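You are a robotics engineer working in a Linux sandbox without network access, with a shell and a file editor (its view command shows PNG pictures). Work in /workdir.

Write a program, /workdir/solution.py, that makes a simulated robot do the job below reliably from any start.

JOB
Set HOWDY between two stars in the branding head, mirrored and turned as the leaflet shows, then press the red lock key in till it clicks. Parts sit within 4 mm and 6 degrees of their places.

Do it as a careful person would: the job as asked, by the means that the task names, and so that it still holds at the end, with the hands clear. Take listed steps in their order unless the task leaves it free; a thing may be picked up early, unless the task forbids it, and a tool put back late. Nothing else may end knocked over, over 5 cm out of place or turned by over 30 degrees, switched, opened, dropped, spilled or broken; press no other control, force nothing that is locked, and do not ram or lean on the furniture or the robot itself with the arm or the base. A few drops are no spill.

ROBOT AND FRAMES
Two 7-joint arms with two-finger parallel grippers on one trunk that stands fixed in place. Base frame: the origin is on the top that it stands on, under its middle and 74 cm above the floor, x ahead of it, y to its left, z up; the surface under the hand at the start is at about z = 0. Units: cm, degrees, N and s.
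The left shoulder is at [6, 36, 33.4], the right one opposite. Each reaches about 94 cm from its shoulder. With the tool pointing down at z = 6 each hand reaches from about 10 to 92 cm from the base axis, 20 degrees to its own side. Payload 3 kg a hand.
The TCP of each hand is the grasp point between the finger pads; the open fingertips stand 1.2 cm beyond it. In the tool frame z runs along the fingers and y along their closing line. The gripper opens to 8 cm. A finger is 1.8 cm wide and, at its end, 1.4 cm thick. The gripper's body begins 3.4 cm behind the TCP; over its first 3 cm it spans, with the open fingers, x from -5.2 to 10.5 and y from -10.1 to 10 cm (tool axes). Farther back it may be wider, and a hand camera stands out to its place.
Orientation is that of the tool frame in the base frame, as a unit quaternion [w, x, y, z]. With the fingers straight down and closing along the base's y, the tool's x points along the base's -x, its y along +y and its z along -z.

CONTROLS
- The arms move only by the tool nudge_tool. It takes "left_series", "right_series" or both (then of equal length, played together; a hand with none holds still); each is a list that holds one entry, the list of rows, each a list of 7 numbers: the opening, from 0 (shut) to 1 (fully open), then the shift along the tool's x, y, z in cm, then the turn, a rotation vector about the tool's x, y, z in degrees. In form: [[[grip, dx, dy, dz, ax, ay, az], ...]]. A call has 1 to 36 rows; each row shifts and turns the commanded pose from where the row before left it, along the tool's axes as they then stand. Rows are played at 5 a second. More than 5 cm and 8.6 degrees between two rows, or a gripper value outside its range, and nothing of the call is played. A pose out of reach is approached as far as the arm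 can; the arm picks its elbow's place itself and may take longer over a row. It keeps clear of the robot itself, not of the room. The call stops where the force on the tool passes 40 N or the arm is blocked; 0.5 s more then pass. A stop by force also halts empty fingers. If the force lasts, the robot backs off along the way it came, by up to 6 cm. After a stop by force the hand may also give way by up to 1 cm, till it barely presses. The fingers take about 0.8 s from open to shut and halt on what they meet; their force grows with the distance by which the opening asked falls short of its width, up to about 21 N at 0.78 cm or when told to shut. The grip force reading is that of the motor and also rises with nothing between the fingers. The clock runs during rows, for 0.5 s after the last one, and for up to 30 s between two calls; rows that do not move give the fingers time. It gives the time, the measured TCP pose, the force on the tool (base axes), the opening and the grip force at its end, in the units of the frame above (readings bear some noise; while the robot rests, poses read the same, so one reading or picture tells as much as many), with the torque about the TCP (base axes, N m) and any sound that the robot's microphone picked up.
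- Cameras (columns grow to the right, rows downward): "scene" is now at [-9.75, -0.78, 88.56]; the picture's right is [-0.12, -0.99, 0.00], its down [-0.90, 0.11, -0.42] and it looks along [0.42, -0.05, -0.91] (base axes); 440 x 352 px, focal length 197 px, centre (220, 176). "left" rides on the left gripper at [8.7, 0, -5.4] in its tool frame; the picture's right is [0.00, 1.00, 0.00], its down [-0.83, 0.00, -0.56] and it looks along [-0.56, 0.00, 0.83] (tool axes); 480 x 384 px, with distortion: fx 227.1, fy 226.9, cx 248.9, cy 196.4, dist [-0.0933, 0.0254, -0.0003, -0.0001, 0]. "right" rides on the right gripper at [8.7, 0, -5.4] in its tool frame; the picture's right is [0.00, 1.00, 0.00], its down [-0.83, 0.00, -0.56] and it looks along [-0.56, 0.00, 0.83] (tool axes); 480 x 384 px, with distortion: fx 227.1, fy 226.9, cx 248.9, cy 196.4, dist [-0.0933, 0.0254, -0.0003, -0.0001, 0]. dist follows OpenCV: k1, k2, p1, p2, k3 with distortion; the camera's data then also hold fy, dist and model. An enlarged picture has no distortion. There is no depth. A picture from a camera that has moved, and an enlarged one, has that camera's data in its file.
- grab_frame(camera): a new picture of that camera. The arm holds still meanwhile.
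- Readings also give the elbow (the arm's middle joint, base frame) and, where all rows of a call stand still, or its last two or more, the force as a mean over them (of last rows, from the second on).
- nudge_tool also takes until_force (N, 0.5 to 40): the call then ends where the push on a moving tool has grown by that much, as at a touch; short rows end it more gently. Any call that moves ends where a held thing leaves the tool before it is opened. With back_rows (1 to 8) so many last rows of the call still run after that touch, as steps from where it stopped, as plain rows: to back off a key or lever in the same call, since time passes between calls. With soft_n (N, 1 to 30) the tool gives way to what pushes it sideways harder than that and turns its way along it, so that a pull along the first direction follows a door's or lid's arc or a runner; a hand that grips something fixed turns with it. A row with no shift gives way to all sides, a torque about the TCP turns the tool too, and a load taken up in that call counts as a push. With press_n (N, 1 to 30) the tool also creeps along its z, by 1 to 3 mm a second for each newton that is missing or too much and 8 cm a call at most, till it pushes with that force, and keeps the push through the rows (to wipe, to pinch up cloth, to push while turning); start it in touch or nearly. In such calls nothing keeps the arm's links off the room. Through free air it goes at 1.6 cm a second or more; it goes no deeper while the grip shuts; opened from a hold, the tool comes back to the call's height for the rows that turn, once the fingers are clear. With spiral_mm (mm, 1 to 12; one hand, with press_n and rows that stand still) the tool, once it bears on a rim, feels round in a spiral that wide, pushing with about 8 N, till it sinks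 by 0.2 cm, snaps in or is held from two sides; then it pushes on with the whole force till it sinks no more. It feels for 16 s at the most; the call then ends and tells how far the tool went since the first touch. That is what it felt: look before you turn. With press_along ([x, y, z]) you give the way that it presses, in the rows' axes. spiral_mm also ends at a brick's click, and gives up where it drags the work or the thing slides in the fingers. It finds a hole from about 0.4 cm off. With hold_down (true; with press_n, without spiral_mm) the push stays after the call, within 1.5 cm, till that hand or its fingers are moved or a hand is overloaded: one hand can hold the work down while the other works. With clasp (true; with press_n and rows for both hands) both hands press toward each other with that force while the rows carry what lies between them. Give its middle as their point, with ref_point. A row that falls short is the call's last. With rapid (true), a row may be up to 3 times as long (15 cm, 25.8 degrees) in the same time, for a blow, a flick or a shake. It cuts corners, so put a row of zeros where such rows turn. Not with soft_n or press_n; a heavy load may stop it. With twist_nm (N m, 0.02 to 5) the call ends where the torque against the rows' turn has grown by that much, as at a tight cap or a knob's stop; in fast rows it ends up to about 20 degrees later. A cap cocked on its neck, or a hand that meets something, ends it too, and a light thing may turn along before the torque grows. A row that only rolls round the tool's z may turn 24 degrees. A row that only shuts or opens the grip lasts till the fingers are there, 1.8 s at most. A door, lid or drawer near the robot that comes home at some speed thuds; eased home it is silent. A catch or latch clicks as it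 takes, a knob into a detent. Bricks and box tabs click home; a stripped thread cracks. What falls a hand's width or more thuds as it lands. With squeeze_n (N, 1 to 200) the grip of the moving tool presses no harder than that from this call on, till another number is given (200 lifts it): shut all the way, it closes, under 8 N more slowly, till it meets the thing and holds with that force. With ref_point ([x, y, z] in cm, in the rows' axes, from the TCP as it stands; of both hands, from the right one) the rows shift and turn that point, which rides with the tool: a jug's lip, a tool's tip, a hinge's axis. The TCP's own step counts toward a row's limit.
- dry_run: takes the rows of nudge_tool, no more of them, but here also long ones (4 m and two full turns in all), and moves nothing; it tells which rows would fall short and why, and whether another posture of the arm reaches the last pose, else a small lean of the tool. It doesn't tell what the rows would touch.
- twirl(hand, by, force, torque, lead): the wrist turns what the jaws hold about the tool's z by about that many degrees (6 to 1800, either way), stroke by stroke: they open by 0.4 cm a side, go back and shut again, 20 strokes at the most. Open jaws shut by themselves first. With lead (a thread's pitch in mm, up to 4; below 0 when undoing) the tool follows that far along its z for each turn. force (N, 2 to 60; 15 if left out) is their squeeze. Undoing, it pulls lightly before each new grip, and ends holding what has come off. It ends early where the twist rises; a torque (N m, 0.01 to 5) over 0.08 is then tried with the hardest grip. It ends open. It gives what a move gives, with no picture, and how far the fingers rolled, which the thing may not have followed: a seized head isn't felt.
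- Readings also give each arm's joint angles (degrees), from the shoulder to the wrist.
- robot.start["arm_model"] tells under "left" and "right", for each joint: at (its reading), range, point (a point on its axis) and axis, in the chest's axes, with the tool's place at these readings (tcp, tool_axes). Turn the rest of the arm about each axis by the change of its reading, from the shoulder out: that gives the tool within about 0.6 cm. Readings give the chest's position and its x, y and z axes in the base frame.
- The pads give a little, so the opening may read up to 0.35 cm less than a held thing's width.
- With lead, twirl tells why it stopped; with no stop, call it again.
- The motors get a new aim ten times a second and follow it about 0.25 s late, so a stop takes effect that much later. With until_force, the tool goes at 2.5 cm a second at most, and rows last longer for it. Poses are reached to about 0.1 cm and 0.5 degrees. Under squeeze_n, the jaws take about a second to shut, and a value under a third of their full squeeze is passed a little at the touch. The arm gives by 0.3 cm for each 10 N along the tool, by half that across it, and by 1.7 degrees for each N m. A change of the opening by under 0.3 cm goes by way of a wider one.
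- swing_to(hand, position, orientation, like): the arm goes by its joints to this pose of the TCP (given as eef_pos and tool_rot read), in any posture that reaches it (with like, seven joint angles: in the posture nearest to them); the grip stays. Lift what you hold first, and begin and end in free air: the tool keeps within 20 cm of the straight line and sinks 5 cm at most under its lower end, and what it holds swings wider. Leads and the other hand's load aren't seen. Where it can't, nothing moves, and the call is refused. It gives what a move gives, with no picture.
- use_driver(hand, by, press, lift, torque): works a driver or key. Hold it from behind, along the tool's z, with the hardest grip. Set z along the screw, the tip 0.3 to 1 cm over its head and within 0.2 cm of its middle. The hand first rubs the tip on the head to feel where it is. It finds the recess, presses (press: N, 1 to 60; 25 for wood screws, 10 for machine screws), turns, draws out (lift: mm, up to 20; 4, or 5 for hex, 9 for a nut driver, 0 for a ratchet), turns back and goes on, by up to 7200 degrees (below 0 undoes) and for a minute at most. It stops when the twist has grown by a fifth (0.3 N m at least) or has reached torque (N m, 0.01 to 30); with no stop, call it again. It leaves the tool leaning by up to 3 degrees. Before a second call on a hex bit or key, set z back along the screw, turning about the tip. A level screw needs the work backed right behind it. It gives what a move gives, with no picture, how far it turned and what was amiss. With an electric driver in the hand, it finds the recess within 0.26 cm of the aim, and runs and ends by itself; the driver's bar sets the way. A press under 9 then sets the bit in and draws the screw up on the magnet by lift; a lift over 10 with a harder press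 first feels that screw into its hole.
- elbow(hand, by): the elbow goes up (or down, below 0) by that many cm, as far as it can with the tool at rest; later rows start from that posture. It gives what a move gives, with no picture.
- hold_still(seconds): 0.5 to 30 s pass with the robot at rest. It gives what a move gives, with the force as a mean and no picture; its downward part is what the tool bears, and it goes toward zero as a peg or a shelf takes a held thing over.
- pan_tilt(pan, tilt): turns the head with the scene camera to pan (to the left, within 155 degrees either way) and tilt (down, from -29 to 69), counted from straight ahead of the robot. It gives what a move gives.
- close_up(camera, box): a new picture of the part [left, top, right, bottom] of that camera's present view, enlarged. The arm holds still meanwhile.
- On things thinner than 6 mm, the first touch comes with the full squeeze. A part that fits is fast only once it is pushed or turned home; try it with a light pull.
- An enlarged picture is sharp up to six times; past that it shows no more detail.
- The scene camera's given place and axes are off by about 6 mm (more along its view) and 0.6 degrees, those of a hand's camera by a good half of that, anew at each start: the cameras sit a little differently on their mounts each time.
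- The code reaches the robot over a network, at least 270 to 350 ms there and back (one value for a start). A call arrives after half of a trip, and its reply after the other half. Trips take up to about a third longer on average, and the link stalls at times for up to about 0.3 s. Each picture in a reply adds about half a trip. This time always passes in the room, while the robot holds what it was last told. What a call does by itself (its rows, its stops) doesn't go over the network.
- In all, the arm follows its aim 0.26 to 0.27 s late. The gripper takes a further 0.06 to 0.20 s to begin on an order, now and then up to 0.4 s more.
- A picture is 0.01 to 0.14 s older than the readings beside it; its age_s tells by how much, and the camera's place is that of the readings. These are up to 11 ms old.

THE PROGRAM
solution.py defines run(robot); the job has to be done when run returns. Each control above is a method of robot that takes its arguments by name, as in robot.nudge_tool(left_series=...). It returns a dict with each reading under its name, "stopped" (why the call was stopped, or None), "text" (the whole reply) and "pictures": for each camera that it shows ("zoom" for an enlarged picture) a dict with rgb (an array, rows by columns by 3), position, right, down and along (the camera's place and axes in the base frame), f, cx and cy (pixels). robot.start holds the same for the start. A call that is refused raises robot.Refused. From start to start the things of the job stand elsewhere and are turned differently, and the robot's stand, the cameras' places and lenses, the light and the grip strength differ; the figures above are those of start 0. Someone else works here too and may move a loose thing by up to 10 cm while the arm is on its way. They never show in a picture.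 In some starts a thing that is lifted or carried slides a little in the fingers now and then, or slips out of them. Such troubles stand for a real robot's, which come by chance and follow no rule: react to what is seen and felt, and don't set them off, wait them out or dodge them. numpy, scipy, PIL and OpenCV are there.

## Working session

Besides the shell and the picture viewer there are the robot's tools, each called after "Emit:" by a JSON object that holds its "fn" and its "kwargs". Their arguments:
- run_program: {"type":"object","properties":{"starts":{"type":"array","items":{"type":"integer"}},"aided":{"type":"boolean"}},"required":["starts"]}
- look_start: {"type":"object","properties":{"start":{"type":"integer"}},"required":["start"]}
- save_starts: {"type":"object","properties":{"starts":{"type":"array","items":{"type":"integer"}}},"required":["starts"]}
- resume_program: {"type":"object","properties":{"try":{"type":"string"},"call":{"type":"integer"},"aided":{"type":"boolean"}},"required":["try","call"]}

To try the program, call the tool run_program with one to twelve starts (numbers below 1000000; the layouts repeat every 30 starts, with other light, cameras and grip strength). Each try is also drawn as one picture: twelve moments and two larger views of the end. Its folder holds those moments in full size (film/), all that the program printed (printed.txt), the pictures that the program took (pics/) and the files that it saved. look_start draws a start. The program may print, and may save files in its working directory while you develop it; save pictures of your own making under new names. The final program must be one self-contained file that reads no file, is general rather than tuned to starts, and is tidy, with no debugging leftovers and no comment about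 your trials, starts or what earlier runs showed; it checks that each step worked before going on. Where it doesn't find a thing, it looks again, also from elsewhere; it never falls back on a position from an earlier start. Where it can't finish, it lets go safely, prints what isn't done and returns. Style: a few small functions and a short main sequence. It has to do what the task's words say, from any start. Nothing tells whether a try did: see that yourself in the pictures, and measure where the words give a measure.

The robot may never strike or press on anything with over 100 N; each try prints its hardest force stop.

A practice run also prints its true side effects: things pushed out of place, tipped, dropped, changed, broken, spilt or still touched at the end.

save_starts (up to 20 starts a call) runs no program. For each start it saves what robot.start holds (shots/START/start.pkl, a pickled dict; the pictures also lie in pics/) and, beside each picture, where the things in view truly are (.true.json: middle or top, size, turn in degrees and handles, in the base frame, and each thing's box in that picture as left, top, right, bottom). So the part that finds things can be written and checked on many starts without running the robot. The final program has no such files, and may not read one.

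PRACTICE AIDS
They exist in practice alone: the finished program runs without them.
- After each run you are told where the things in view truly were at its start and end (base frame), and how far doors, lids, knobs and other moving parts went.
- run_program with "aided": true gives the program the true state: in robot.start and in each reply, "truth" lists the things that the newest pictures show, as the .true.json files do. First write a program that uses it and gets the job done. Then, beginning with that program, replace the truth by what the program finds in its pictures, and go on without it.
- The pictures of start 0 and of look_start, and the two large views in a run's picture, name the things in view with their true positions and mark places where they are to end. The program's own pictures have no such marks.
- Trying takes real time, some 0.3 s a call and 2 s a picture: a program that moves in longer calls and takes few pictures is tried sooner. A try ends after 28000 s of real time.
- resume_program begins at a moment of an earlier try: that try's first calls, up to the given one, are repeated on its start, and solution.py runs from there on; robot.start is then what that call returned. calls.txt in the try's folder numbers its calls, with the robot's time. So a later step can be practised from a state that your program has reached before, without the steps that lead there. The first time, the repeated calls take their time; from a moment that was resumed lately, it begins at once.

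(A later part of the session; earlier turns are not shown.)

```bash
cd /workdir; cat t_sheet.py t_map.py t_lib.py; grep -n -v -E "relocate|in_hand|head_in|is_seated|  move|  grip" runs/029_start5/log.txt | cut -c1-260 | head -150
```

```text
import cv2,sys,numpy as np
run=sys.argv[1]; I=[]
for a in sys.argv[2:]:
    for n in range(int(a.split('-')[0]),int(a.split('-')[-1])+1):
        S=cv2.imread(f'runs/{run}/sheet{n//36}.jpg'); r,c=divmod(n%36,6); I.append(S[r*208:r*208+208,c*260:c*260+260])
I+=[I[0]*0]*(-len(I)%6); cv2.imwrite('pics/a.png',np.vstack([np.hstack(I[i:i+6]) for i in range(0,len(I),6)]))
exec(open('t_lib.py').read())
def overviews(run):
    K=pickle.load(open(run+'/keep.pkl','rb'))
    return [[unpk(p,np.eye(4)) for p,n in k[1]] for k in K if k[0]=='tiles']
def draw(V,S=10):
    cells=np.dstack([*np.indices((60*S,132*S))/S+MAP_CORNER[:,None,None],np.full((60*S,132*S),1.0)])
    ins=np.array([v.inset(cells) for v in V]); lay=np.array([sample(v.picture['rgb'],v.project(cells)) for v in V])
    im=(lay[(ins.argmax(0),*np.indices(ins.shape[1:]))]*(ins.max(0)>0)[...,None]).astype('u1')[::-1,::-1].copy()
    for v in V:
        for p,e,_ in spots(v):
            if e@(0,-1,1)>0.06 or e[1]>0.4:
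                u=(int(132*S-(p[1]-MAP_CORNER[1])*S),int(60*S-(p[0]-MAP_CORNER[0])*S)); cv2.circle(im,u,18,(0,255,0) if e[1]<.4 else (0,255,255),1)
    return im
if __name__=='__main__':
    I=[draw(overviews('runs/'+a.split(':')[0])[int(a.split(':')[1])]) for a in sys.argv[1:]]; cv2.imwrite('pics/a.png',np.vstack(I)[...,::-1])
exec(''.join(open(f).read() for f in('p_geo.py','p_arm.py','p_things.py','p_see.py','p_fit.py','p_survey.py','p_plan.py','p_look.py','p_job.py','dev_truth.py')))
import pickle,glob,time,sys
from types import SimpleNamespace as NS
LAY=pickle.load(open('layouts.pkl','rb'))
def tiles():
    for f in sorted(glob.glob('runs/00[689]*/data.pkl')+glob.glob('runs/01[01]*/data.pkl')):
        d=pickle.load(open(f,'rb')); n=int(f.split('start')[1].split('/')[0])
        yield n,[View(e['pic'],NS(correction=np.eye(4))) for e in d['log'] if e['tag']=='tile'],LAY[n%30]

CAL=pickle.load(open('cal0.pkl','rb'))
def closeups():
    for f in sorted(glob.glob('runs/00[89]*/data.pkl')):
        d=pickle.load(open(f,'rb')); G={}
        for e in d['log']:
            if e['tag']!='tile' and (f,e['hand']) in CAL:
                t=e['tag'][1]; G.setdefault((t['name'],tuple(t['centre']),e['hand']),(t,[]))[1].append((e['tag'][0],View(e['pic'],NS(correction=CAL[f,e['hand']]))))
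        for k,(t,V) in G.items(): yield f,k[2],t,V
def overlay(v,kind,frame,size=224):
    im=v.picture['rgb'].copy(); P=outline(kind)
    facing=(P[:,2:]*(apply(inv(frame),[v.eye])-P[:,0])[:,None]).sum(2).max(1)>0
    for u in v.project(apply(frame,P[facing,0])): cv2.circle(im,tuple(np.round(u*8).astype(int)),14,(0,255,255),-1,cv2.LINE_AA,3)
    return cv2.resize(im,(size*5//4,size),interpolation=cv2.INTER_AREA)
def sheet(I,c,out='pics/a.png'):
    I=I+[I[0]*0]*(-len(I)%c); cv2.imwrite(out,np.vstack([np.hstack(I[i:i+c]) for i in range(0,len(I),c)])[...,::-1])
def unpk(p,c,*_):
    p=dict(p); p['rgb']=cv2.imdecode(p['rgb'],1); return View(p,NS(correction=c))
def things(pat='runs/021*/views.pkl'):
    for f in sorted(glob.glob(pat)):
        D=pickle.load(open(f,'rb'))
        for t,point,V in D['things']: yield D['layout'],t,point,[unpk(*v) for v in V]
1:   68 cal [ 0.02 -0.14 -0.66  0.21  0.42 -0.01  0.18  0.43 -0.18] [0.83 0.82 0.81 0.79 0.83]
2:   98 cal [ 0.14 -0.11 -0.74  0.23  0.13 -0.04  0.09 -0.03  0.22] [0.86 0.85 0.8  0.82 0.85]
3:  127    best_fit 2 6 key s 0.18 [37.03 51.29  1.5 ] [1. 0. 0.] 129 #4
4:  137    best_fit 3 6 key s 0.18 [36.87 51.17  2.5 ] [0. 0. 1.] 111 #5
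5:  152    best_fit 4 6 key s 0.19 [36.97 51.42  2.5 ] [0. 0. 1.] 27 #6
6:  175    best_fit 5 6 key s 0.19 [36.88 51.41  2.5 ] [0. 0. 1.] 24 #7
7:  200    best_fit 6 6 key s 0.17 [37.11 51.53  2.5 ] [0. 0. 1.] 147 #8
8:  200    inspect [37.01 51.33  2.  ] 2.2 ['key'] -> None
9:  230    best_fit 2 6 key s 1.00 [ 41.83 -20.12   2.5 ] [0. 0. 1.] 152 #9
10:  230    inspect [ 41.98 -20.11   2.  ] 2.2 ['key'] -> key
11:  230 parts [('W', 48.0, 6.9, 1), ('star', 26.5, -11.4, 1), ('D', 51.6, -10.3, 1), ('star', 25.5, -36.3, 1), ('Y', 33.4, -27.0, 1), ('A', 37.6, 25.8, 1), ('L', 30.3, 20.6, 1), ('H', 39.4, -1.3, 1), ('E', 37.6, 15.3, 1), ('O', 42.0, -34.3, 1), ('L', 56.1, -1
12:  241    best_fit 2 2 star s 1.00 [ 26.49 -11.37   1.15] [0. 0. 1.] -72 #10
13:  241    inspect [ 26.46 -11.37   1.58] 1.4 ['star'] -> star
14:  241 PLAN star left cost 1.0 last True [32.89 -5.64  2.75] lean -0 grip [ 0.   -0.    1.33] [  67.   16.    0.  134.   -0.   30. -185.]
17:  256 SETBACK the left arm does not see the star where it was
20:  335    best_fit 2 6 key s 1.00 [ 41.79 -20.2    2.5 ] [0. 0. 1.] 152 #15
21:  335    inspect [ 42.06 -20.09   2.  ] 2.2 ['key'] -> key
22:  335 parts [('W', 47.9, 6.6, 1), ('star', 18.0, -12.3, 1), ('L', 30.3, 20.7, 1), ('star', 25.6, -36.4, 1), ('H', 39.4, -1.2, 1), ('D', 51.4, -10.2, 1), ('O', 42.0, -34.2, 1), ('A', 37.6, 25.9, 1), ('Y', 33.4, -27.1, 1), ('E', 37.6, 15.3, 1), ('L', 56.6, -1
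23:  347    best_fit 2 2 star s 0.90 [ 18.03 -12.51   1.15] [0. 0. 1.] -72 #16
24:  347    inspect [ 18.02 -12.35   1.58] 1.4 ['star'] -> star
25:  347 PLAN star left cost 2.1 last True [32.83 -5.73  2.75] lean -0 grip [0.   0.   1.33] [  38.   18.   36.  137.  -21.   30. -161.]
29:  396 DROP grip star [21.82 -1.48  3.6 ]
30:  396 SETBACK dev drop
33:  473    best_fit 2 6 key s 0.99 [ 41.8 -20.2   2.5] [0. 0. 1.] 152 #21
34:  473    inspect [ 41.99 -20.07   2.  ] 2.2 ['key'] -> key
35:  527    inspect [36.99 57.09  2.  ] 2.2 ['star'] -> None
36:  587    best_fit 6 1 star s 0.86 [19.38 -2.74  1.  ] [-0. -1.  0.] 99 #22
37:  587    inspect [20.73 -2.18  2.  ] 2.2 ['star'] -> star
38:  587 parts [('A', 37.6, 25.8, 1), ('W', 48.0, 6.8, 1), ('L', 30.3, 20.6, 1), ('D', 51.6, -10.3, 1), ('O', 42.1, -33.9, 1), ('star', 25.5, -36.3, 1), ('H', 39.4, -1.1, 1), ('Y', 33.4, -27.1, 1), ('E', 37.6, 15.3, 1), ('L', 56.0, -17.5, 1), ('key', 41.8, -20
39:  603    best_fit 2 2 star s 0.84 [ 25.57 -36.45   1.15] [-0.  0.  1.] -179 #23
40:  603    inspect [ 25.49 -36.32   1.58] 1.4 ['star'] -> star
41:  603 PLAN star left cost 3.1 last True [32.82 -5.71  2.75] lean -0 grip [-0.    0.    1.33] [ 55.  55.  29.  72. -28.  59. -91.]
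42:  621 SETBACK the left arm found no free way
45:  698    best_fit 2 6 key s 0.99 [ 41.81 -20.19   2.5 ] [0. 0. 1.] 152 #26
46:  698    inspect [ 41.98 -20.07   2.  ] 2.2 ['key'] -> key
47:  754    inspect [36.96 57.07  2.  ] 2.2 ['star'] -> None
48:  820    best_fit 6 1 star s 0.85 [19.38 -2.76  1.  ] [-0. -1.  0.] 100 #27
49:  820    inspect [20.77 -2.19  2.  ] 2.2 ['star'] -> star
50:  820 parts [('A', 37.6, 25.9, 1), ('W', 47.9, 6.7, 1), ('star', 25.6, -36.5, 1), ('D', 51.5, -10.3, 1), ('H', 39.4, -1.2, 1), ('L', 30.3, 20.6, 1), ('O', 42.1, -33.9, 1), ('Y', 33.4, -27.1, 1), ('E', 37.6, 15.3, 1), ('L', 56.1, -17.6, 1), ('key', 41.8, -20
51:  837    best_fit 2 2 star s 0.83 [ 25.6  -36.45   1.15] [-0.  0.  1.] -178 #28
52:  837    inspect [ 25.63 -36.46   1.58] 1.4 ['star'] -> star
53:  837 PLAN star left cost 3.2 last True [32.82 -5.71  2.75] lean 25 grip [-0.52 -0.    1.6 ] [63. 59. 11. 59. 15. 71. 65.]
64:  915    best_fit 2 2 Y s 0.98 [ 33.53 -27.04   1.15] [0. 0. 1.] 137 #35
65:  915    inspect [ 33.39 -27.12   1.58] 1.4 ['Y'] -> Y
66:  915 PLAN Y left cost 1.9 last True [32.89 -3.91  2.75] lean -0 grip [0.4  0.   1.33] [ 41.  43.  30.  94. -27.  50.  39.]
70:  955 DROP channel Y [32.96 -2.04  5.2 ]
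71:  955 SETBACK dev drop
75: 1029    best_fit 2 6 key s 0.98 [ 41.8 -20.2   2.5] [0. 0. 1.] 152 #41
76: 1029    inspect [ 41.96 -20.15   2.  ] 2.2 ['key'] -> key
77: 1094    best_fit 7 1 star s 0.64 [32.93 -3.03  1.88] [ 1. -0.  0.] 112 #42
78: 1100    best_fit 8 1 star s 0.60 [32.94 -3.02  1.88] [ 1. -0.  0.] 52 #43
79: 1100    best_fit 8 8 Y s 0.59 [32.88 -2.96  2.33] [-1.  0. -0.] -39 #44
80: 1100    best_fit 8 1 star s 0.60 [32.94 -3.02  1.88] [ 1. -0.  0.] 107 #45
81: 1100    inspect [32.88 -2.64  2.  ] 2.2 ['Y', 'star'] -> None
82: 1172    best_fit 6 1 star s 0.85 [19.39 -2.76  1.  ] [-0. -1.  0.] 99 #46
83: 1172    inspect [20.62 -3.5   2.  ] 2.2 ['Y', 'star'] -> star
84: 1221    inspect [36.96 57.02  2.  ] 2.2 ['Y'] -> None
85: 1280    best_fit 7 8 Y s 0.31 [40.45 13.26  0.4 ] [-0.9  0.4 -0.1] 102 #47
86: 1280    inspect [40.34 12.64  2.  ] 2.2 ['Y'] -> None
87: 1345    best_fit 8 8 Y s 0.15 [41.23 27.96  2.14] [0.6 0.  0.8] -1 #48
88: 1345    inspect [40.32 28.57  2.  ] 2.2 ['Y'] -> None
89: 1404    best_fit 6 8 Y s 0.27 [ 53.53 -16.18   3.97] [-0.7  0.1 -0.7] -10 #49
90: 1404    inspect [ 51.2  -19.29   2.  ] 2.2 ['Y'] -> None
91: 1467 SETBACK the left arm found no free way
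92: 1492    best_fit 8 8 Y s 0.29 [ 38.77 -19.68   0.49] [-0.9  0.4 -0.1] -72 #50
93: 1492    inspect [ 39.02 -19.14   2.  ] 2.2 ['Y'] -> None
94: 1573    best_fit 7 8 Y s 0.27 [27.67 27.97  0.25] [-1.   0.1 -0.3] -14 #51
95: 1573    inspect [28.2  28.87  2.  ] 2.2 ['Y'] -> None
96: 1640    best_fit 7 8 Y s 0.29 [ 51.67 -34.2    0.3 ] [-0.9  0.3 -0.1] 107 #52
97: 1640    inspect [ 51.48 -35.02   2.  ] 2.2 ['Y'] -> None
98: 1715    best_fit 7 8 Y s 0.48 [37.59 26.01  1.95] [0. 0. 1.] -90 #53
99: 1715    inspect [37.61 29.07  2.  ] 2.2 ['Y'] -> None
100: 1715 parts [('A', 37.6, 25.8, 1), ('W', 47.9, 6.8, 1), ('L', 30.3, 20.5, 1), ('H', 39.4, -1.2, 1), ('D', 51.6, -10.3, 1), ('O', 42.0, -34.3, 1), ('E', 37.7, 15.6, 1), ('L', 56.1, -17.5, 1), ('key', 41.8, -20.2, 1), ('star', 19.4, -2.8, 0)] seated 1 head [
101: 1715 SETBACK the Y was not found
105: 1803    best_fit 2 6 key s 0.99 [ 41.8 -20.2   2.5] [0. 0. 1.] 152 #57
106: 1803    inspect [ 41.97 -20.09   2.  ] 2.2 ['key'] -> key
107: 1838    best_fit 6 1 star s 0.64 [32.9  -3.03  1.87] [ 1.  0. -0.] -39 #58
108: 1847    best_fit 7 1 star s 0.62 [32.9  -3.03  1.88] [ 1. -0.  0.] 53 #59
109: 1872    best_fit 8 1 star s 0.59 [32.91 -3.03  1.88] [ 1. -0.  0.] 67 #60
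110: 1872    best_fit 8 8 Y s 0.58 [32.96 -2.99  2.33] [-1. -0. -0.] -138 #61
111: 1872    best_fit 8 1 star s 0.58 [32.91 -3.03  1.88] [1. 0. 0.] 63 #62
112: 1872    inspect [32.88 -2.85  2.  ] 2.2 ['Y', 'star'] -> None
113: 1939    best_fit 6 1 star s 0.87 [19.4  -2.76  1.  ] [-0. -1.  0.] 99 #63
114: 1939    inspect [20.79 -2.15  2.  ] 2.2 ['Y', 'star'] -> star
115: 1988    swing off by 18 [  -1.   -2.  -13.  153.  152.  -21. -116.] [ -20.   -2.    4.  152.  155.  -20. -120.]
116: 1988    inspect [37.04 57.04  2.  ] 2.2 ['Y'] -> None
117: 2037    inspect [31.04 48.62  2.  ] 2.2 ['Y'] -> None
118: 2072    best_fit 5 6 O s 0.95 [ 42.11 -34.02   1.95] [ 0. -0.  1.] 30 #64
119: 2072    inspect [ 38.45 -34.99   2.  ] 2.2 ['Y'] -> None
120: 2115    best_fit 7 8 Y s 0.27 [27.59 13.21  0.35] [-0.9  0.  -0.4] 84 #65
121: 2115    inspect [27.62 12.4   2.  ] 2.2 ['Y'] -> None
122: 2166    best_fit 6 8 Y s 0.19 [30.61 29.02  2.36] [-0.4  0.1 -0.9] -90 #66
123: 2166    inspect [30.68 30.02  2.  ] 2.2 ['Y'] -> None
124: 2196    best_fit 3 8 Y s 0.35 [ 57.71 -13.23   2.96] [ 0.5  0.8 -0. ] 3 #67
125: 2196    inspect [ 56.87 -12.62   2.  ] 2.2 ['Y'] -> None
126: 2268    best_fit 7 8 Y s 0.21 [43.05 21.09  0.53] [ 0.7 -0.7  0. ] 179 #68
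127: 2268    inspect [41.19 17.88  2.  ] 2.2 ['Y'] -> None
128: 2344    inspect [30.91 54.19  2.  ] 2.2 ['Y'] -> None
129: 2344 parts [('A', 37.6, 25.9, 1), ('L', 30.3, 20.6, 1), ('W', 47.9, 6.6, 1), ('O', 42.0, -34.3, 1), ('D', 51.5, -10.0, 1), ('H', 39.5, -1.1, 1), ('E', 37.6, 15.5, 1), ('L', 56.0, -17.6, 1), ('key', 41.8, -20.2, 1), ('star', 19.4, -2.8, 0)] seated 1 head [
130: 2344 SETBACK the Y was not found
134: 2422    best_fit 2 6 key s 0.99 [ 41.8  -20.21   2.5 ] [0. 0. 1.] 152 #72
135: 2422    inspect [ 41.99 -20.11   2.  ] 2.2 ['key'] -> key
136: 2482    best_fit 6 1 star s 0.90 [19.38 -2.81  1.  ] [ 0. -1. -0.] 99 #73
137: 2482    inspect [20.3  -3.64  2.  ] 2.2 ['Y', 'star'] -> star
138: 2526    best_fit 6 1 star s 0.65 [32.91 -3.04  1.88] [ 1. -0.  0.] 148 #74
139: 2534    best_fit 7 1 star s 0.62 [32.93 -3.03  1.88] [ 1. -0.  0.] 50 #75
140: 2534    best_fit 7 8 Y s 0.59 [32.88 -2.98  2.33] [ 1.  0. -0.] -140 #76
141: 2534    best_fit 7 1 star s 0.62 [32.93 -3.03  1.88] [ 1.  0. -0.] -79 #77
142: 2534    inspect [32.82 -2.7   2.  ] 2.2 ['Y'] -> star
143: 2592    best_fit 4 8 Y s 0.14 [9.77 6.91 4.33] [0.6 0.1 0.8] -1 #78
144: 2592    inspect [8.21 7.72 2.  ] 2.2 ['Y'] -> None
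145: 2661    best_fit 7 8 Y s 0.20 [40.65 28.12  0.5 ] [ 0.7  0.7 -0.1] 86 #79
146: 2661    inspect [40.27 28.63  2.  ] 2.2 ['Y'] -> None
147: 2715    best_fit 7 8 Y s 0.30 [40.4  13.21  0.4 ] [-0.9  0.4 -0. ] 94 #80
148: 2715    inspect [40.35 12.66  2.  ] 2.2 ['Y'] -> None
149: 2812    best_fit 8 8 Y s 0.27 [ 38.79 -19.53   0.45] [ 0.9  0.3 -0.3] 124 #81
150: 2812    inspect [ 39.04 -19.25   2.  ] 2.2 ['Y'] -> None
151: 2884    best_fit 7 8 Y s 0.27 [27.65 27.96  0.22] [-1.   0.1 -0.2] -20 #82
152: 2884    inspect [28.23 28.88  2.  ] 2.2 ['Y'] -> None
153: 2951    best_fit 6 8 Y s 0.26 [ 51.68 -19.55   0.08] [ 1.  -0.  -0.2] 83 #83
154: 2951    inspect [ 51.19 -19.34   2.  ] 2.2 ['Y'] -> None
155: 3016    best_fit 7 8 Y s 0.28 [27.59 13.24  0.57] [ 0.8  0.5 -0. ] -91 #84
156: 3016    inspect [27.61 12.46  2.  ] 2.2 ['Y'] -> None
157: 3064    swing off by 29 [ -5.  -1.  18. 152. -29.  28. 101.] [ 24.  -1. -11. 152. -30.  28. 102.]
158: 3084    best_fit 7 8 Y s 0.28 [ 51.58 -34.37   0.26] [-1.  -0.2 -0.2] 137 #85
159: 3084    inspect [ 51.44 -35.07   2.  ] 2.2 ['Y'] -> None
160: 3084 parts [('W', 47.9, 6.7, 1), ('A', 37.6, 25.8, 1), ('D', 51.6, -9.9, 1), ('L', 30.3, 20.5, 1), ('H', 39.4, -1.2, 1), ('O', 42.1, -34.0, 1), ('E', 37.6, 15.6, 1), ('L', 56.1, -17.6, 1), ('key', 41.8, -20.2, 1), ('star', 19.4, -2.8, 0), ('star', 32.9, -
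161: 3143    best_fit 6 1 star s 0.64 [32.92 -3.03  1.88] [ 1. -0.  0.] 142 #86
162: 3150    best_fit 7 1 star s 0.60 [32.93 -3.02  1.88] [ 1. -0.  0.] 65 #87
163: 3150    best_fit 7 8 star s 0.68 [32.95 -2.97  1.95] [ 0.  0. -1.] -92 #88
164: 3150    best_fit 7 1 star s 0.60 [32.93 -3.02  1.88] [1. 0. 0.] 85 #89
165: 3150    inspect [32.93 -3.03  1.88] 1.4 ['star'] -> star
166: 3150 PULL star [32.93 -3.02  1.88] [-3.  0.  0.]
170: 3228    best_fit 6 1 star s 0.12 [31.31 -3.87  1.15] [-0. -0.  1.] 89 #90
171: 3246    best_fit 8 8 star s 0.25 [30.97 -2.99  1.75] [-0.1  0.1 -1. ] 88 #91
172: 3246    inspect [29.93 -3.02  1.88] 1.4 ['star'] -> None
173: 3246 SETBACK the star is not where it was
177: 3340    best_fit 2 6 key s 0.99 [ 41.8  -20.23   2.5 ] [0. 0. 1.] 152 #95
178: 3340    inspect [ 41.96 -20.11   2.  ] 2.2 ['key'] -> key
179: 3377    best_fit 6 1 star s 0.66 [32.88 -2.95  1.88] [ 1. -0.  0.] 59 #96
180: 3388    best_fit 7 1 star s 0.65 [32.88 -2.96  1.88] [ 1. -0.  0.] 36 #97
181: 3402    best_fit 8 1 star s 0.62 [32.89 -2.96  1.88] [ 1. -0.  0.] 97 #98
182: 3402    best_fit 8 8 Y s 0.60 [32.82 -2.9   2.33] [ 1. -0. -0.] 97 #99
183: 3402    best_fit 8 1 star s 0.62 [32.89 -2.96  1.88] [1. 0. 0.] 87 #100
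184: 3402    inspect [32.84 -2.69  2.  ] 2.2 ['Y', 'star'] -> star
185: 3504    best_fit 6 1 star s 0.86 [19.37 -2.82  1.  ] [-0. -1.  0.] 100 #101
186: 3504    inspect [20.75 -2.17  2.  ] 2.2 ['Y'] -> star
187: 3559    best_fit 7 8 Y s 0.58 [37.58 25.38  1.95] [ 0.  0. -1.] 88 #102
188: 3559    inspect [37.54 29.03  2.  ] 2.2 ['Y'] -> None
189: 3617    inspect [37.01 57.05  2.  ] 2.2 ['Y'] -> None
```

```bash
cd /workdir; python3 t_sheet.py 029_start5 42-45 58-62 74-77 86-89 102; ls runs/029_start5; sed -n 189,400p runs/029_start5/log.txt | grep -E "SETBACK|PLAN|PULL|32\.[89]" | cut -c1-200
```

```text
calls.txt
film
film.png
keep.pkl
log.txt
pics
printed.txt
sheet0.jpg
sheet1.jpg
sheet2.jpg
sheet3.jpg
sheet4.jpg
sheet5.jpg
solution.py
 3863 parts [('L', 30.3, 20.6, 1), ('W', 47.9, 6.7, 1), ('A', 37.6, 25.9, 1), ('D', 51.4, -10.1, 1), ('E', 37.6, 15.5, 1), ('O', 42.1, -34.0, 1), ('H', 39.4, -1.2, 1), ('L', 56.1, -17.5, 1), ('key', 4
 3895    best_fit 6 1 star s 0.66 [32.93 -2.87  1.88] [ 1. -0.  0.] 48 #107
 3905    best_fit 7 1 star s 0.65 [32.95 -2.86  1.88] [ 1. -0.  0.] 158 #108
 3915    best_fit 8 1 star s 0.62 [32.95 -2.85  1.88] [ 1. -0.  0.] 63 #109
 3915    best_fit 8 1 star s 0.63 [32.95 -2.85  1.88] [ 1. -0.  0.] 91 #111
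 3915    inspect [32.89 -2.96  1.88] 1.4 ['star'] -> star
 3915 PULL star [32.95 -2.85  1.88] [-2.96  0.47  0.  ]
 3995 SETBACK the star is not where it was
 4120 SETBACK the left arm found no free way
 4166    best_fit 4 1 star s 0.54 [32.86 -3.03  1.88] [ 1. -0.  0.] 142 #118
 4174    best_fit 5 1 star s 0.59 [32.89 -3.03  1.88] [ 1. -0.  0.] 96 #119
 4186    best_fit 6 1 star s 0.61 [32.89 -3.04  1.87] [ 1.  0. -0.] -30 #120
 4195    best_fit 7 1 star s 0.58 [32.9  -3.03  1.87] [ 1.  0. -0.] -30 #121
 4195    best_fit 7 8 Y s 0.56 [32.87 -2.99  2.33] [-1.  0. -0.] -22 #122
 4195    best_fit 7 1 star s 0.58 [32.9  -3.03  1.88] [1. 0. 0.] 56 #123
 4195    inspect [32.82 -2.71  2.  ] 2.2 ['Y'] -> None
 4704 SETBACK the Y was not found
 4890    best_fit 4 1 star s 0.54 [32.85 -3.04  1.88] [ 1. -0.  0.] 111 #137
 4898    best_fit 5 1 star s 0.59 [32.87 -3.03  1.88] [ 1. -0.  0.] 94 #138
 4909    best_fit 6 1 star s 0.61 [32.88 -3.03  1.88] [ 1. -0.  0.] 46 #139
 4918    best_fit 7 1 star s 0.58 [32.89 -3.02  1.88] [ 1. -0.  0.] 104 #140
 4918    best_fit 7 8 Y s 0.57 [32.86 -2.99  2.33] [-1.  0. -0.] -14 #141
 4918    best_fit 7 1 star s 0.58 [32.89 -3.02  1.88] [1. 0. 0.] 84 #142
 4918    inspect [32.85 -2.81  2.  ] 2.2 ['Y'] -> None
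 5194    best_fit 7 8 Y s 0.63 [32.94 -2.86  2.33] [-1.  0. -0.] -104 #150
 5194 parts [('L', 30.3, 20.6, 1), ('W', 47.9, 6.7, 1), ('D', 51.5, -10.1, 1), ('E', 37.6, 15.3, 1), ('O', 42.0, -34.3, 1), ('A', 37.6, 25.8, 1), ('H', 39.4, -1.3, 1), ('L', 56.0, -17.6, 1), ('key', 4
 5236    best_fit 7 1 star s 0.59 [32.93 -2.93  1.88] [ 1. -0.  0.] 127 #151
 5236    best_fit 7 8 Y s 0.57 [32.89 -2.87  2.33] [ 1. -0. -0.] 155 #152
 5236    best_fit 7 1 star s 0.59 [32.93 -2.93  1.88] [1. 0. 0.] 54 #153
 5236    inspect [32.94 -2.86  2.33] 1.4 ['Y'] -> None
 5236 SETBACK the Y is not where it was
 5475    best_fit 6 1 star s 0.63 [32.89 -3.02  1.88] [ 1. -0.  0.] 78 #160
 5486    best_fit 7 1 star s 0.60 [32.9  -3.02  1.88] [ 1. -0.  0.] 150 #161
 5486    best_fit 7 8 Y s 0.59 [32.86 -2.98  2.33] [-1.  0. -0.] -20 #162
 5486    best_fit 7 1 star s 0.60 [32.9  -3.02  1.88] [ 1. -0.  0.] 106 #163
 5486    inspect [32.8  -2.85  2.  ] 2.2 ['Y'] -> star
 5860 parts [('W', 47.9, 6.7, 1), ('H', 39.4, -1.2, 1), ('L', 30.3, 20.6, 1), ('A', 37.6, 25.9, 1), ('O', 42.1, -34.2, 1), ('D', 51.6, -10.4, 1), ('E', 37.6, 15.6, 1), ('L', 57.2, -17.1, 1), ('key', 4
 5889    best_fit 6 1 star s 0.66 [32.92 -2.93  1.88] [ 1. -0.  0.] 46 #177
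 5898    best_fit 7 1 star s 0.65 [32.94 -2.93  1.88] [ 1. -0.  0.] 96 #178
 5908    best_fit 8 1 star s 0.62 [32.95 -2.92  1.88] [ 1. -0.  0.] 151 #179
 5908    best_fit 8 8 star s 0.71 [32.94 -2.85  1.95] [ 0. -0. -1.] -92 #180
 5908    best_fit 8 1 star s 0.62 [32.95 -2.92  1.88] [ 1. -0.  0.] 102 #181
 5908    inspect [32.9  -3.02  1.88] 1.4 ['star'] -> star
 5908 PULL star [32.95 -2.92  1.88] [-3.  0.  0.]
 5997 SETBACK the star is not where it was
```

View /workdir/pics/a.png

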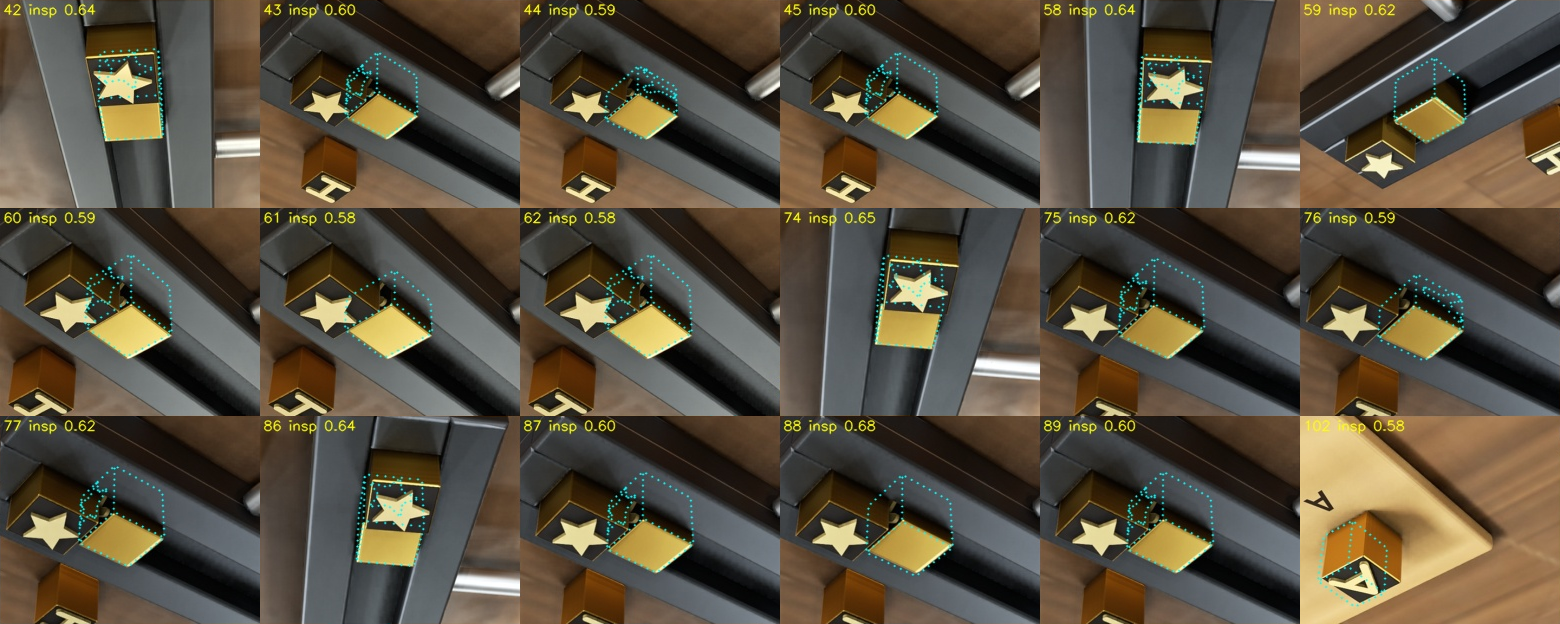

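```bash
cd /workdir; grep -n -v -E "relocate|in_hand|head_in|is_seated|  move|  grip|best_fit.*key" runs/029_start27/log.txt | cut -c1-210 | awk 'NR>3' | grep -E "SETBACK|DROP|PULL|PLAN|None|parts|HEARD" | head -120
```

```text
10:  213 parts [('W', 21.9, -14.9, 1), ('star', 42.8, -19.7, 1), ('O', 51.3, -28.9, 1), ('H', 20.5, 2.3, 1), ('L', 24.1, 34.1, 1), ('star', 21.0, 38.9, 1), ('D', 45.0, 28.7, 1), ('Y', 21.8, 10.4, 1), ('A', 31.8
13:  226 PLAN star right cost 1.6 last True [32.48 17.05  2.75] lean -0 grip [ 0.   -0.    1.33] [  24.    2.   -0.  156.    0.   22. -112.]
18:  263 SETBACK the part slipped out of the fingers
23:  393    inspect [36.95 67.45  2.  ] 2.2 ['star'] -> None
24:  471    inspect [30.99 58.57  2.  ] 2.2 ['star'] -> None
26:  520    inspect [35.13 39.95  2.  ] 2.2 ['star'] -> None
28:  552    inspect [34.09 25.96  2.  ] 2.2 ['star'] -> None
30:  594    inspect [37.43 -5.66  2.  ] 2.2 ['star'] -> None
33:  629    inspect [ 21.86 -18.23   2.  ] 2.2 ['star'] -> None
34:  684 SETBACK the left arm found no free way
36:  684    inspect [20.86 26.62  2.  ] 2.2 ['star'] -> None
38:  737    inspect [23.77 42.81  2.  ] 2.2 ['star'] -> None
40:  806    inspect [ 34.9  -20.17   2.  ] 2.2 ['star'] -> None
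42:  868    inspect [34.87 29.28  2.  ] 2.2 ['star'] -> None
43:  868 parts [('W', 21.9, -15.0, 1), ('O', 51.3, -29.0, 1), ('star', 21.0, 38.9, 1), ('H', 20.5, 2.3, 1), ('L', 24.0, 33.7, 1), ('D', 45.0, 28.7, 1), ('Y', 21.8, 10.1, 1), ('A', 31.8, 38.3, 1), ('E', 30.9, 28
46:  894 PLAN star right cost 3.1 last False [ 38.   -33.25   1.15] lean 50 grip [ 0.   -0.94  1.13] [55. 65. 22. 58. 31. 71. 67.]
50:  937 DROP not possible wedge
55:  968 PLAN star right cost 3.4 last True [32.47 16.95  2.75] lean 25 grip [ 0.52 -0.    1.6 ] [ 39.  -7. -27. 163. -48.  39. -36.]
68: 1035 PLAN Y right cost 2.1 last True [32.32 15.15  2.75] lean -0 grip [ 0.4  -0.    1.33] [  31.   17.   37.  138.  -21.   30. -160.]
80: 1100 PLAN D right cost 1.3 last True [32.19 13.63  2.75] lean -0 grip [0.4  0.   1.33] [59. 53.  0. 70. -0. 57. 97.]
85: 1130 SETBACK the part slipped out of the fingers
96: 1239 parts [('W', 21.9, -15.1, 1), ('L', 24.1, 34.1, 1), ('O', 51.3, -28.9, 1), ('H', 20.5, 2.3, 1), ('E', 30.9, 28.2, 1), ('A', 31.9, 38.3, 1), ('L', 55.7, -0.4, 1), ('L', 54.6, 14.3, 1), ('key', 25.6, -10
99: 1247 PLAN D right cost 1.6 last False [ 38.   -33.25   1.28] lean -32 grip [-0.   -1.02  0.65] [ 43.  41.  18. 108.  12.   3. -36.]
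106: 1303 PLAN D left cost 3.5 last True [32.22 13.65  2.75] lean 12 grip [0.66 0.   1.49] [  37.   53.   35.   83.  -32.   43. -190.]
111: 1346 SETBACK the part slipped out of the fingers
122: 1467 parts [('W', 21.9, -15.1, 1), ('H', 20.5, 2.1, 1), ('L', 24.1, 34.0, 1), ('O', 51.3, -28.9, 1), ('A', 31.8, 38.3, 1), ('E', 30.8, 28.1, 1), ('L', 55.9, 5.2, 1), ('L', 55.7, -0.4, 1), ('L', 54.6, 14.3,
125: 1492 PLAN D left cost 1.7 last False [49.   52.75  0.8 ] lean -0 grip [-0.98  0.    0.  ] [ 64.  47.   0.  82.  -0.  51. -35.]
133: 1592 PLAN D left cost 2.8 last False [18.   14.75  1.25] lean -32 grip [-1.27  0.    0.65] [ 62.  34. -69. 150.  -2.  14.  88.]
137: 1631 HEARD swing_to thud
138: 1631 SETBACK the part slipped out of the fingers
150: 1783 parts [('W', 21.9, -15.1, 1), ('H', 20.5, 2.2, 1), ('L', 24.1, 33.8, 1), ('O', 51.3, -29.0, 1), ('A', 31.8, 38.6, 1), ('E', 30.8, 28.2, 1), ('L', 55.7, -0.4, 1), ('L', 54.9, 4.7, 1), ('L', 54.6, 14.2,
153: 1870 PLAN D right cost 2.1 last False [43.   24.75  1.  ] lean -0 grip [0.   0.73 0.  ] [ 35.  25.  33. 127. -25.  34.  85.]
160: 1983 PLAN D left cost 3.4 last False [46.   46.75  1.28] lean -32 grip [-0.    1.47  0.65] [ -14.    1.   35.  157.  118.   15. -141.]
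165: 2011 SETBACK the part slipped out of the fingers
177: 2140 parts [('W', 21.9, -15.1, 1), ('O', 51.3, -28.9, 1), ('H', 20.5, 2.3, 1), ('L', 24.1, 33.7, 1), ('A', 31.9, 38.6, 1), ('E', 30.8, 28.1, 1), ('L', 55.7, -0.4, 1), ('L', 54.6, 14.2, 1), ('L', 55.9, 5.2,
181: 2177 PLAN D left cost 1.5 last False [45.   46.75  0.8 ] lean -0 grip [0.98 0.   0.  ] [ 12.   4.   0. 156.   0.  21. -12.]
186: 2216 SETBACK the part slipped out of the fingers
198: 2345 parts [('W', 21.9, -14.9, 1), ('H', 20.5, 2.1, 1), ('O', 51.3, -29.0, 1), ('A', 31.8, 38.6, 1), ('L', 24.0, 33.8, 1), ('E', 30.8, 28.2, 1), ('L', 55.7, -0.4, 1), ('L', 54.6, 14.2, 1), ('key', 25.6, -1
201: 2394 PLAN D left cost 1.5 last False [45.   46.75  0.8 ] lean -0 grip [ 0.98 -0.    0.  ] [ 12.   3.   0. 156.   0.  21. -27.]
208: 2456 PLAN D left cost 2.2 last False [18.   14.75  1.25] lean -32 grip [1.27 0.   0.65] [  -9.   16.   -4.  132.   -6.   64. -188.]
215: 2511 PLAN D right cost 3.1 last True [32.21 13.65  2.75] lean -0 grip [0.4  0.   1.33] [ -1.  75.  83. 127. -82.  75. -12.]
228: 2603 PLAN W left cost 2.6 last True [32.04 11.66  2.75] lean 12 grip [0.26 0.   1.49] [ 40.  25.  35. 121. -28.  51. -16.]
232: 2659 DROP decoy W [31.66 25.7   3.58]
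233: 2659 SETBACK dev drop
244: 2810    inspect [24.99 -2.2   2.  ] 2.2 ['W'] -> None
246: 2849    inspect [56.08  4.44  2.  ] 2.2 ['W'] -> None
248: 2903    inspect [33.83 41.89  2.  ] 2.2 ['W'] -> None
250: 2980    inspect [30.63 42.11  2.  ] 2.2 ['W'] -> None
252: 3047    inspect [9.51 7.06 2.  ] 2.2 ['W'] -> None
253: 3110    inspect [31.02 58.49  2.  ] 2.2 ['W'] -> None
255: 3151    inspect [22.46 42.15  2.  ] 2.2 ['W'] -> None
258: 3218    inspect [34.52 28.83  2.  ] 2.2 ['W'] -> None
260: 3273    inspect [ 21.77 -17.66   2.  ] 2.2 ['W'] -> None
261: 3273 parts [('H', 20.5, 2.2, 1), ('L', 24.0, 33.7, 1), ('O', 51.3, -28.9, 1), ('A', 31.8, 38.3, 1), ('E', 30.9, 28.2, 1), ('L', 55.7, -0.4, 1), ('L', 54.6, 14.2, 1), ('key', 25.6, -10.9, 1), ('star', 41.0,
262: 3273 SETBACK the W was not found
272: 3414 SETBACK the left arm found no free way
274: 3427    inspect [ 16.47 -28.89   2.  ] 2.2 ['W'] -> None
276: 3493    inspect [36.74 -4.17  2.  ] 2.2 ['W'] -> None
278: 3579    inspect [20.9  26.41  2.  ] 2.2 ['W'] -> None
279: 3649 SETBACK the left arm found no free way
281: 3670    inspect [24.93 -2.32  2.  ] 2.2 ['W'] -> None
283: 3708    inspect [56.06  4.49  2.  ] 2.2 ['W'] -> None
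285: 3776    inspect [ 34.84 -20.36   2.  ] 2.2 ['W'] -> None
287: 3811    inspect [35.36 38.2   2.  ] 2.2 ['W'] -> None
289: 3859    inspect [9.21 6.65 2.  ] 2.2 ['W'] -> None
290: 3942    inspect [31.03 58.54  2.  ] 2.2 ['W'] -> None
291: 3942 parts [('O', 51.3, -28.9, 1), ('L', 24.0, 33.8, 1), ('H', 20.5, 2.1, 1), ('A', 31.8, 38.4, 1), ('E', 30.9, 28.2, 1), ('L', 55.7, -0.4, 1), ('L', 54.6, 14.6, 1), ('key', 25.6, -10.9, 1), ('star', 41.0,
292: 3942 SETBACK the W was not found
303: 4062    inspect [22.4  41.28  2.  ] 2.2 ['W'] -> None
305: 4124    inspect [33.93 41.9   2.  ] 2.2 ['W'] -> None
306: 4192    inspect [30.96 64.22  2.  ] 2.2 ['W'] -> None
312: 4239    inspect [ 50.69 -29.91   2.  ] 2.2 ['W'] -> None
314: 4305    inspect [20.89 26.59  2.  ] 2.2 ['W'] -> None
316: 4386    inspect [35.19 39.91  2.  ] 2.2 ['W'] -> None
318: 4414    inspect [34.47 28.85  2.  ] 2.2 ['W'] -> None
321: 4450    inspect [36.79 -4.08  2.  ] 2.2 ['W'] -> None
323: 4514    inspect [ 21.66 -18.24   2.  ] 2.2 ['W'] -> None
324: 4514 parts [('O', 51.3, -29.0, 1), ('H', 20.5, 2.2, 1), ('L', 24.0, 33.8, 1), ('A', 31.8, 38.6, 1), ('E', 30.8, 28.1, 1), ('L', 55.7, -0.4, 1), ('L', 54.6, 14.3, 1), ('L', 54.9, 4.7, 1), ('key', 25.6, -10.
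325: 4514 SETBACK the W was not found
336: 4674    inspect [8.49 3.67 2.  ] 2.2 ['W'] -> None
338: 4699    inspect [35.5  37.78  2.  ] 2.2 ['W'] -> None
340: 4743    inspect [ 16.63 -28.6    2.  ] 2.2 ['W'] -> None
342: 4810    inspect [24.93 -2.21  2.  ] 2.2 ['W'] -> None
344: 4865    inspect [33.84 41.91  2.  ] 2.2 ['W'] -> None
346: 4898    inspect [31.98 13.23  2.  ] 2.2 ['W'] -> None
348: 4956    inspect [ 34.95 -20.16   2.  ] 2.2 ['W'] -> None
351: 4982 parts [('O', 51.3, -28.9, 1), ('H', 20.5, 2.3, 1), ('L', 24.1, 34.0, 1), ('A', 31.8, 38.3, 1), ('E', 30.9, 28.1, 1), ('L', 55.7, -0.4, 1), ('L', 54.6, 14.2, 1), ('L', 54.9, 4.7, 1), ('key', 25.6, -10.
354: 4990 PLAN W right cost 1.9 last True [32.06 11.65  2.75] lean -12 grip [-0.26  0.    1.49] [ 60.  32.   7. 108.   9.  32. -53.]
359: 5013 SETBACK the part slipped out of the fingers
```

```bash
cd /workdir; sed -n 233,244p runs/029_start27/log.txt | cut -c1-400; sed -n 349,354p runs/029_start27/log.txt | cut -c1-400;  python3 t_map.py 029_start27:1 029_start27:7
```

```text
 2659 SETBACK dev drop
 2716    head_in s 0.78 [-0.07 -0.06  0.  ] [0.  0.  1.2] #119
 2716    is_seated s 0.66 [-0.04 -0.02  0.01] [0.  0.  0.6] #120
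 2716    is_seated s 0.73 [ 0.02 -0.03  0.03] [0.  0.  0.8] #121
 2716    is_seated s 0.80 [0.07 0.01 0.02] [ 0.   0.  -0.6] #122
 2716    is_seated s 0.24 [-0.01 -0.13 -0.21] [ 0.   0.  -0.8] #123
 2737    best_fit 2 6 key s 0.99 [ 25.59 -10.91   2.5 ] [0. 0. 1.] 81 #124
 2737    inspect [ 25.35 -10.53   2.  ] 2.2 ['key'] -> key
 2762    best_fit 4 1 star s 0.96 [ 40.99 -16.68   1.07] [ 1. -0.  0.] -55 #125
 2762    inspect [ 40.99 -16.78   2.  ] 2.2 ['W', 'star'] -> star
 2810    best_fit 6 8 W s 0.16 [26.44 -2.5   2.3 ] [ 0.   0.7 -0.7] -10 #126
 2810    inspect [24.99 -2.2   2.  ] 2.2 ['W'] -> None
 4982    best_fit 2 2 W s 1.04 [31.5  25.64  1.95] [-0. -0.  1.] 111 #183
 4982    inspect [31.16 28.52  2.  ] 2.2 ['W'] -> W
 4982 parts [('O', 51.3, -28.9, 1), ('H', 20.5, 2.3, 1), ('L', 24.1, 34.0, 1), ('A', 31.8, 38.3, 1), ('E', 30.9, 28.1, 1), ('L', 55.7, -0.4, 1), ('L', 54.6, 14.2, 1), ('L', 54.9, 4.7, 1), ('key', 25.6, -10.9, 1), ('star', 41.0, -16.7, 0), ('W', 31.5, 25.6, 1)] seated 3 head [31.96 10.55] -94.8
 4990    best_fit 2 2 W s 1.00 [31.47 25.64  1.95] [-0. -0.  1.] 111 #184
 4990    inspect [31.5  25.64  1.95] 1.4 ['W'] -> W
 4990 PLAN W right cost 1.9 last True [32.06 11.65  2.75] lean -12 grip [-0.26  0.    1.49] [ 60.  32.   7. 108.   9.  32. -53.]
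```

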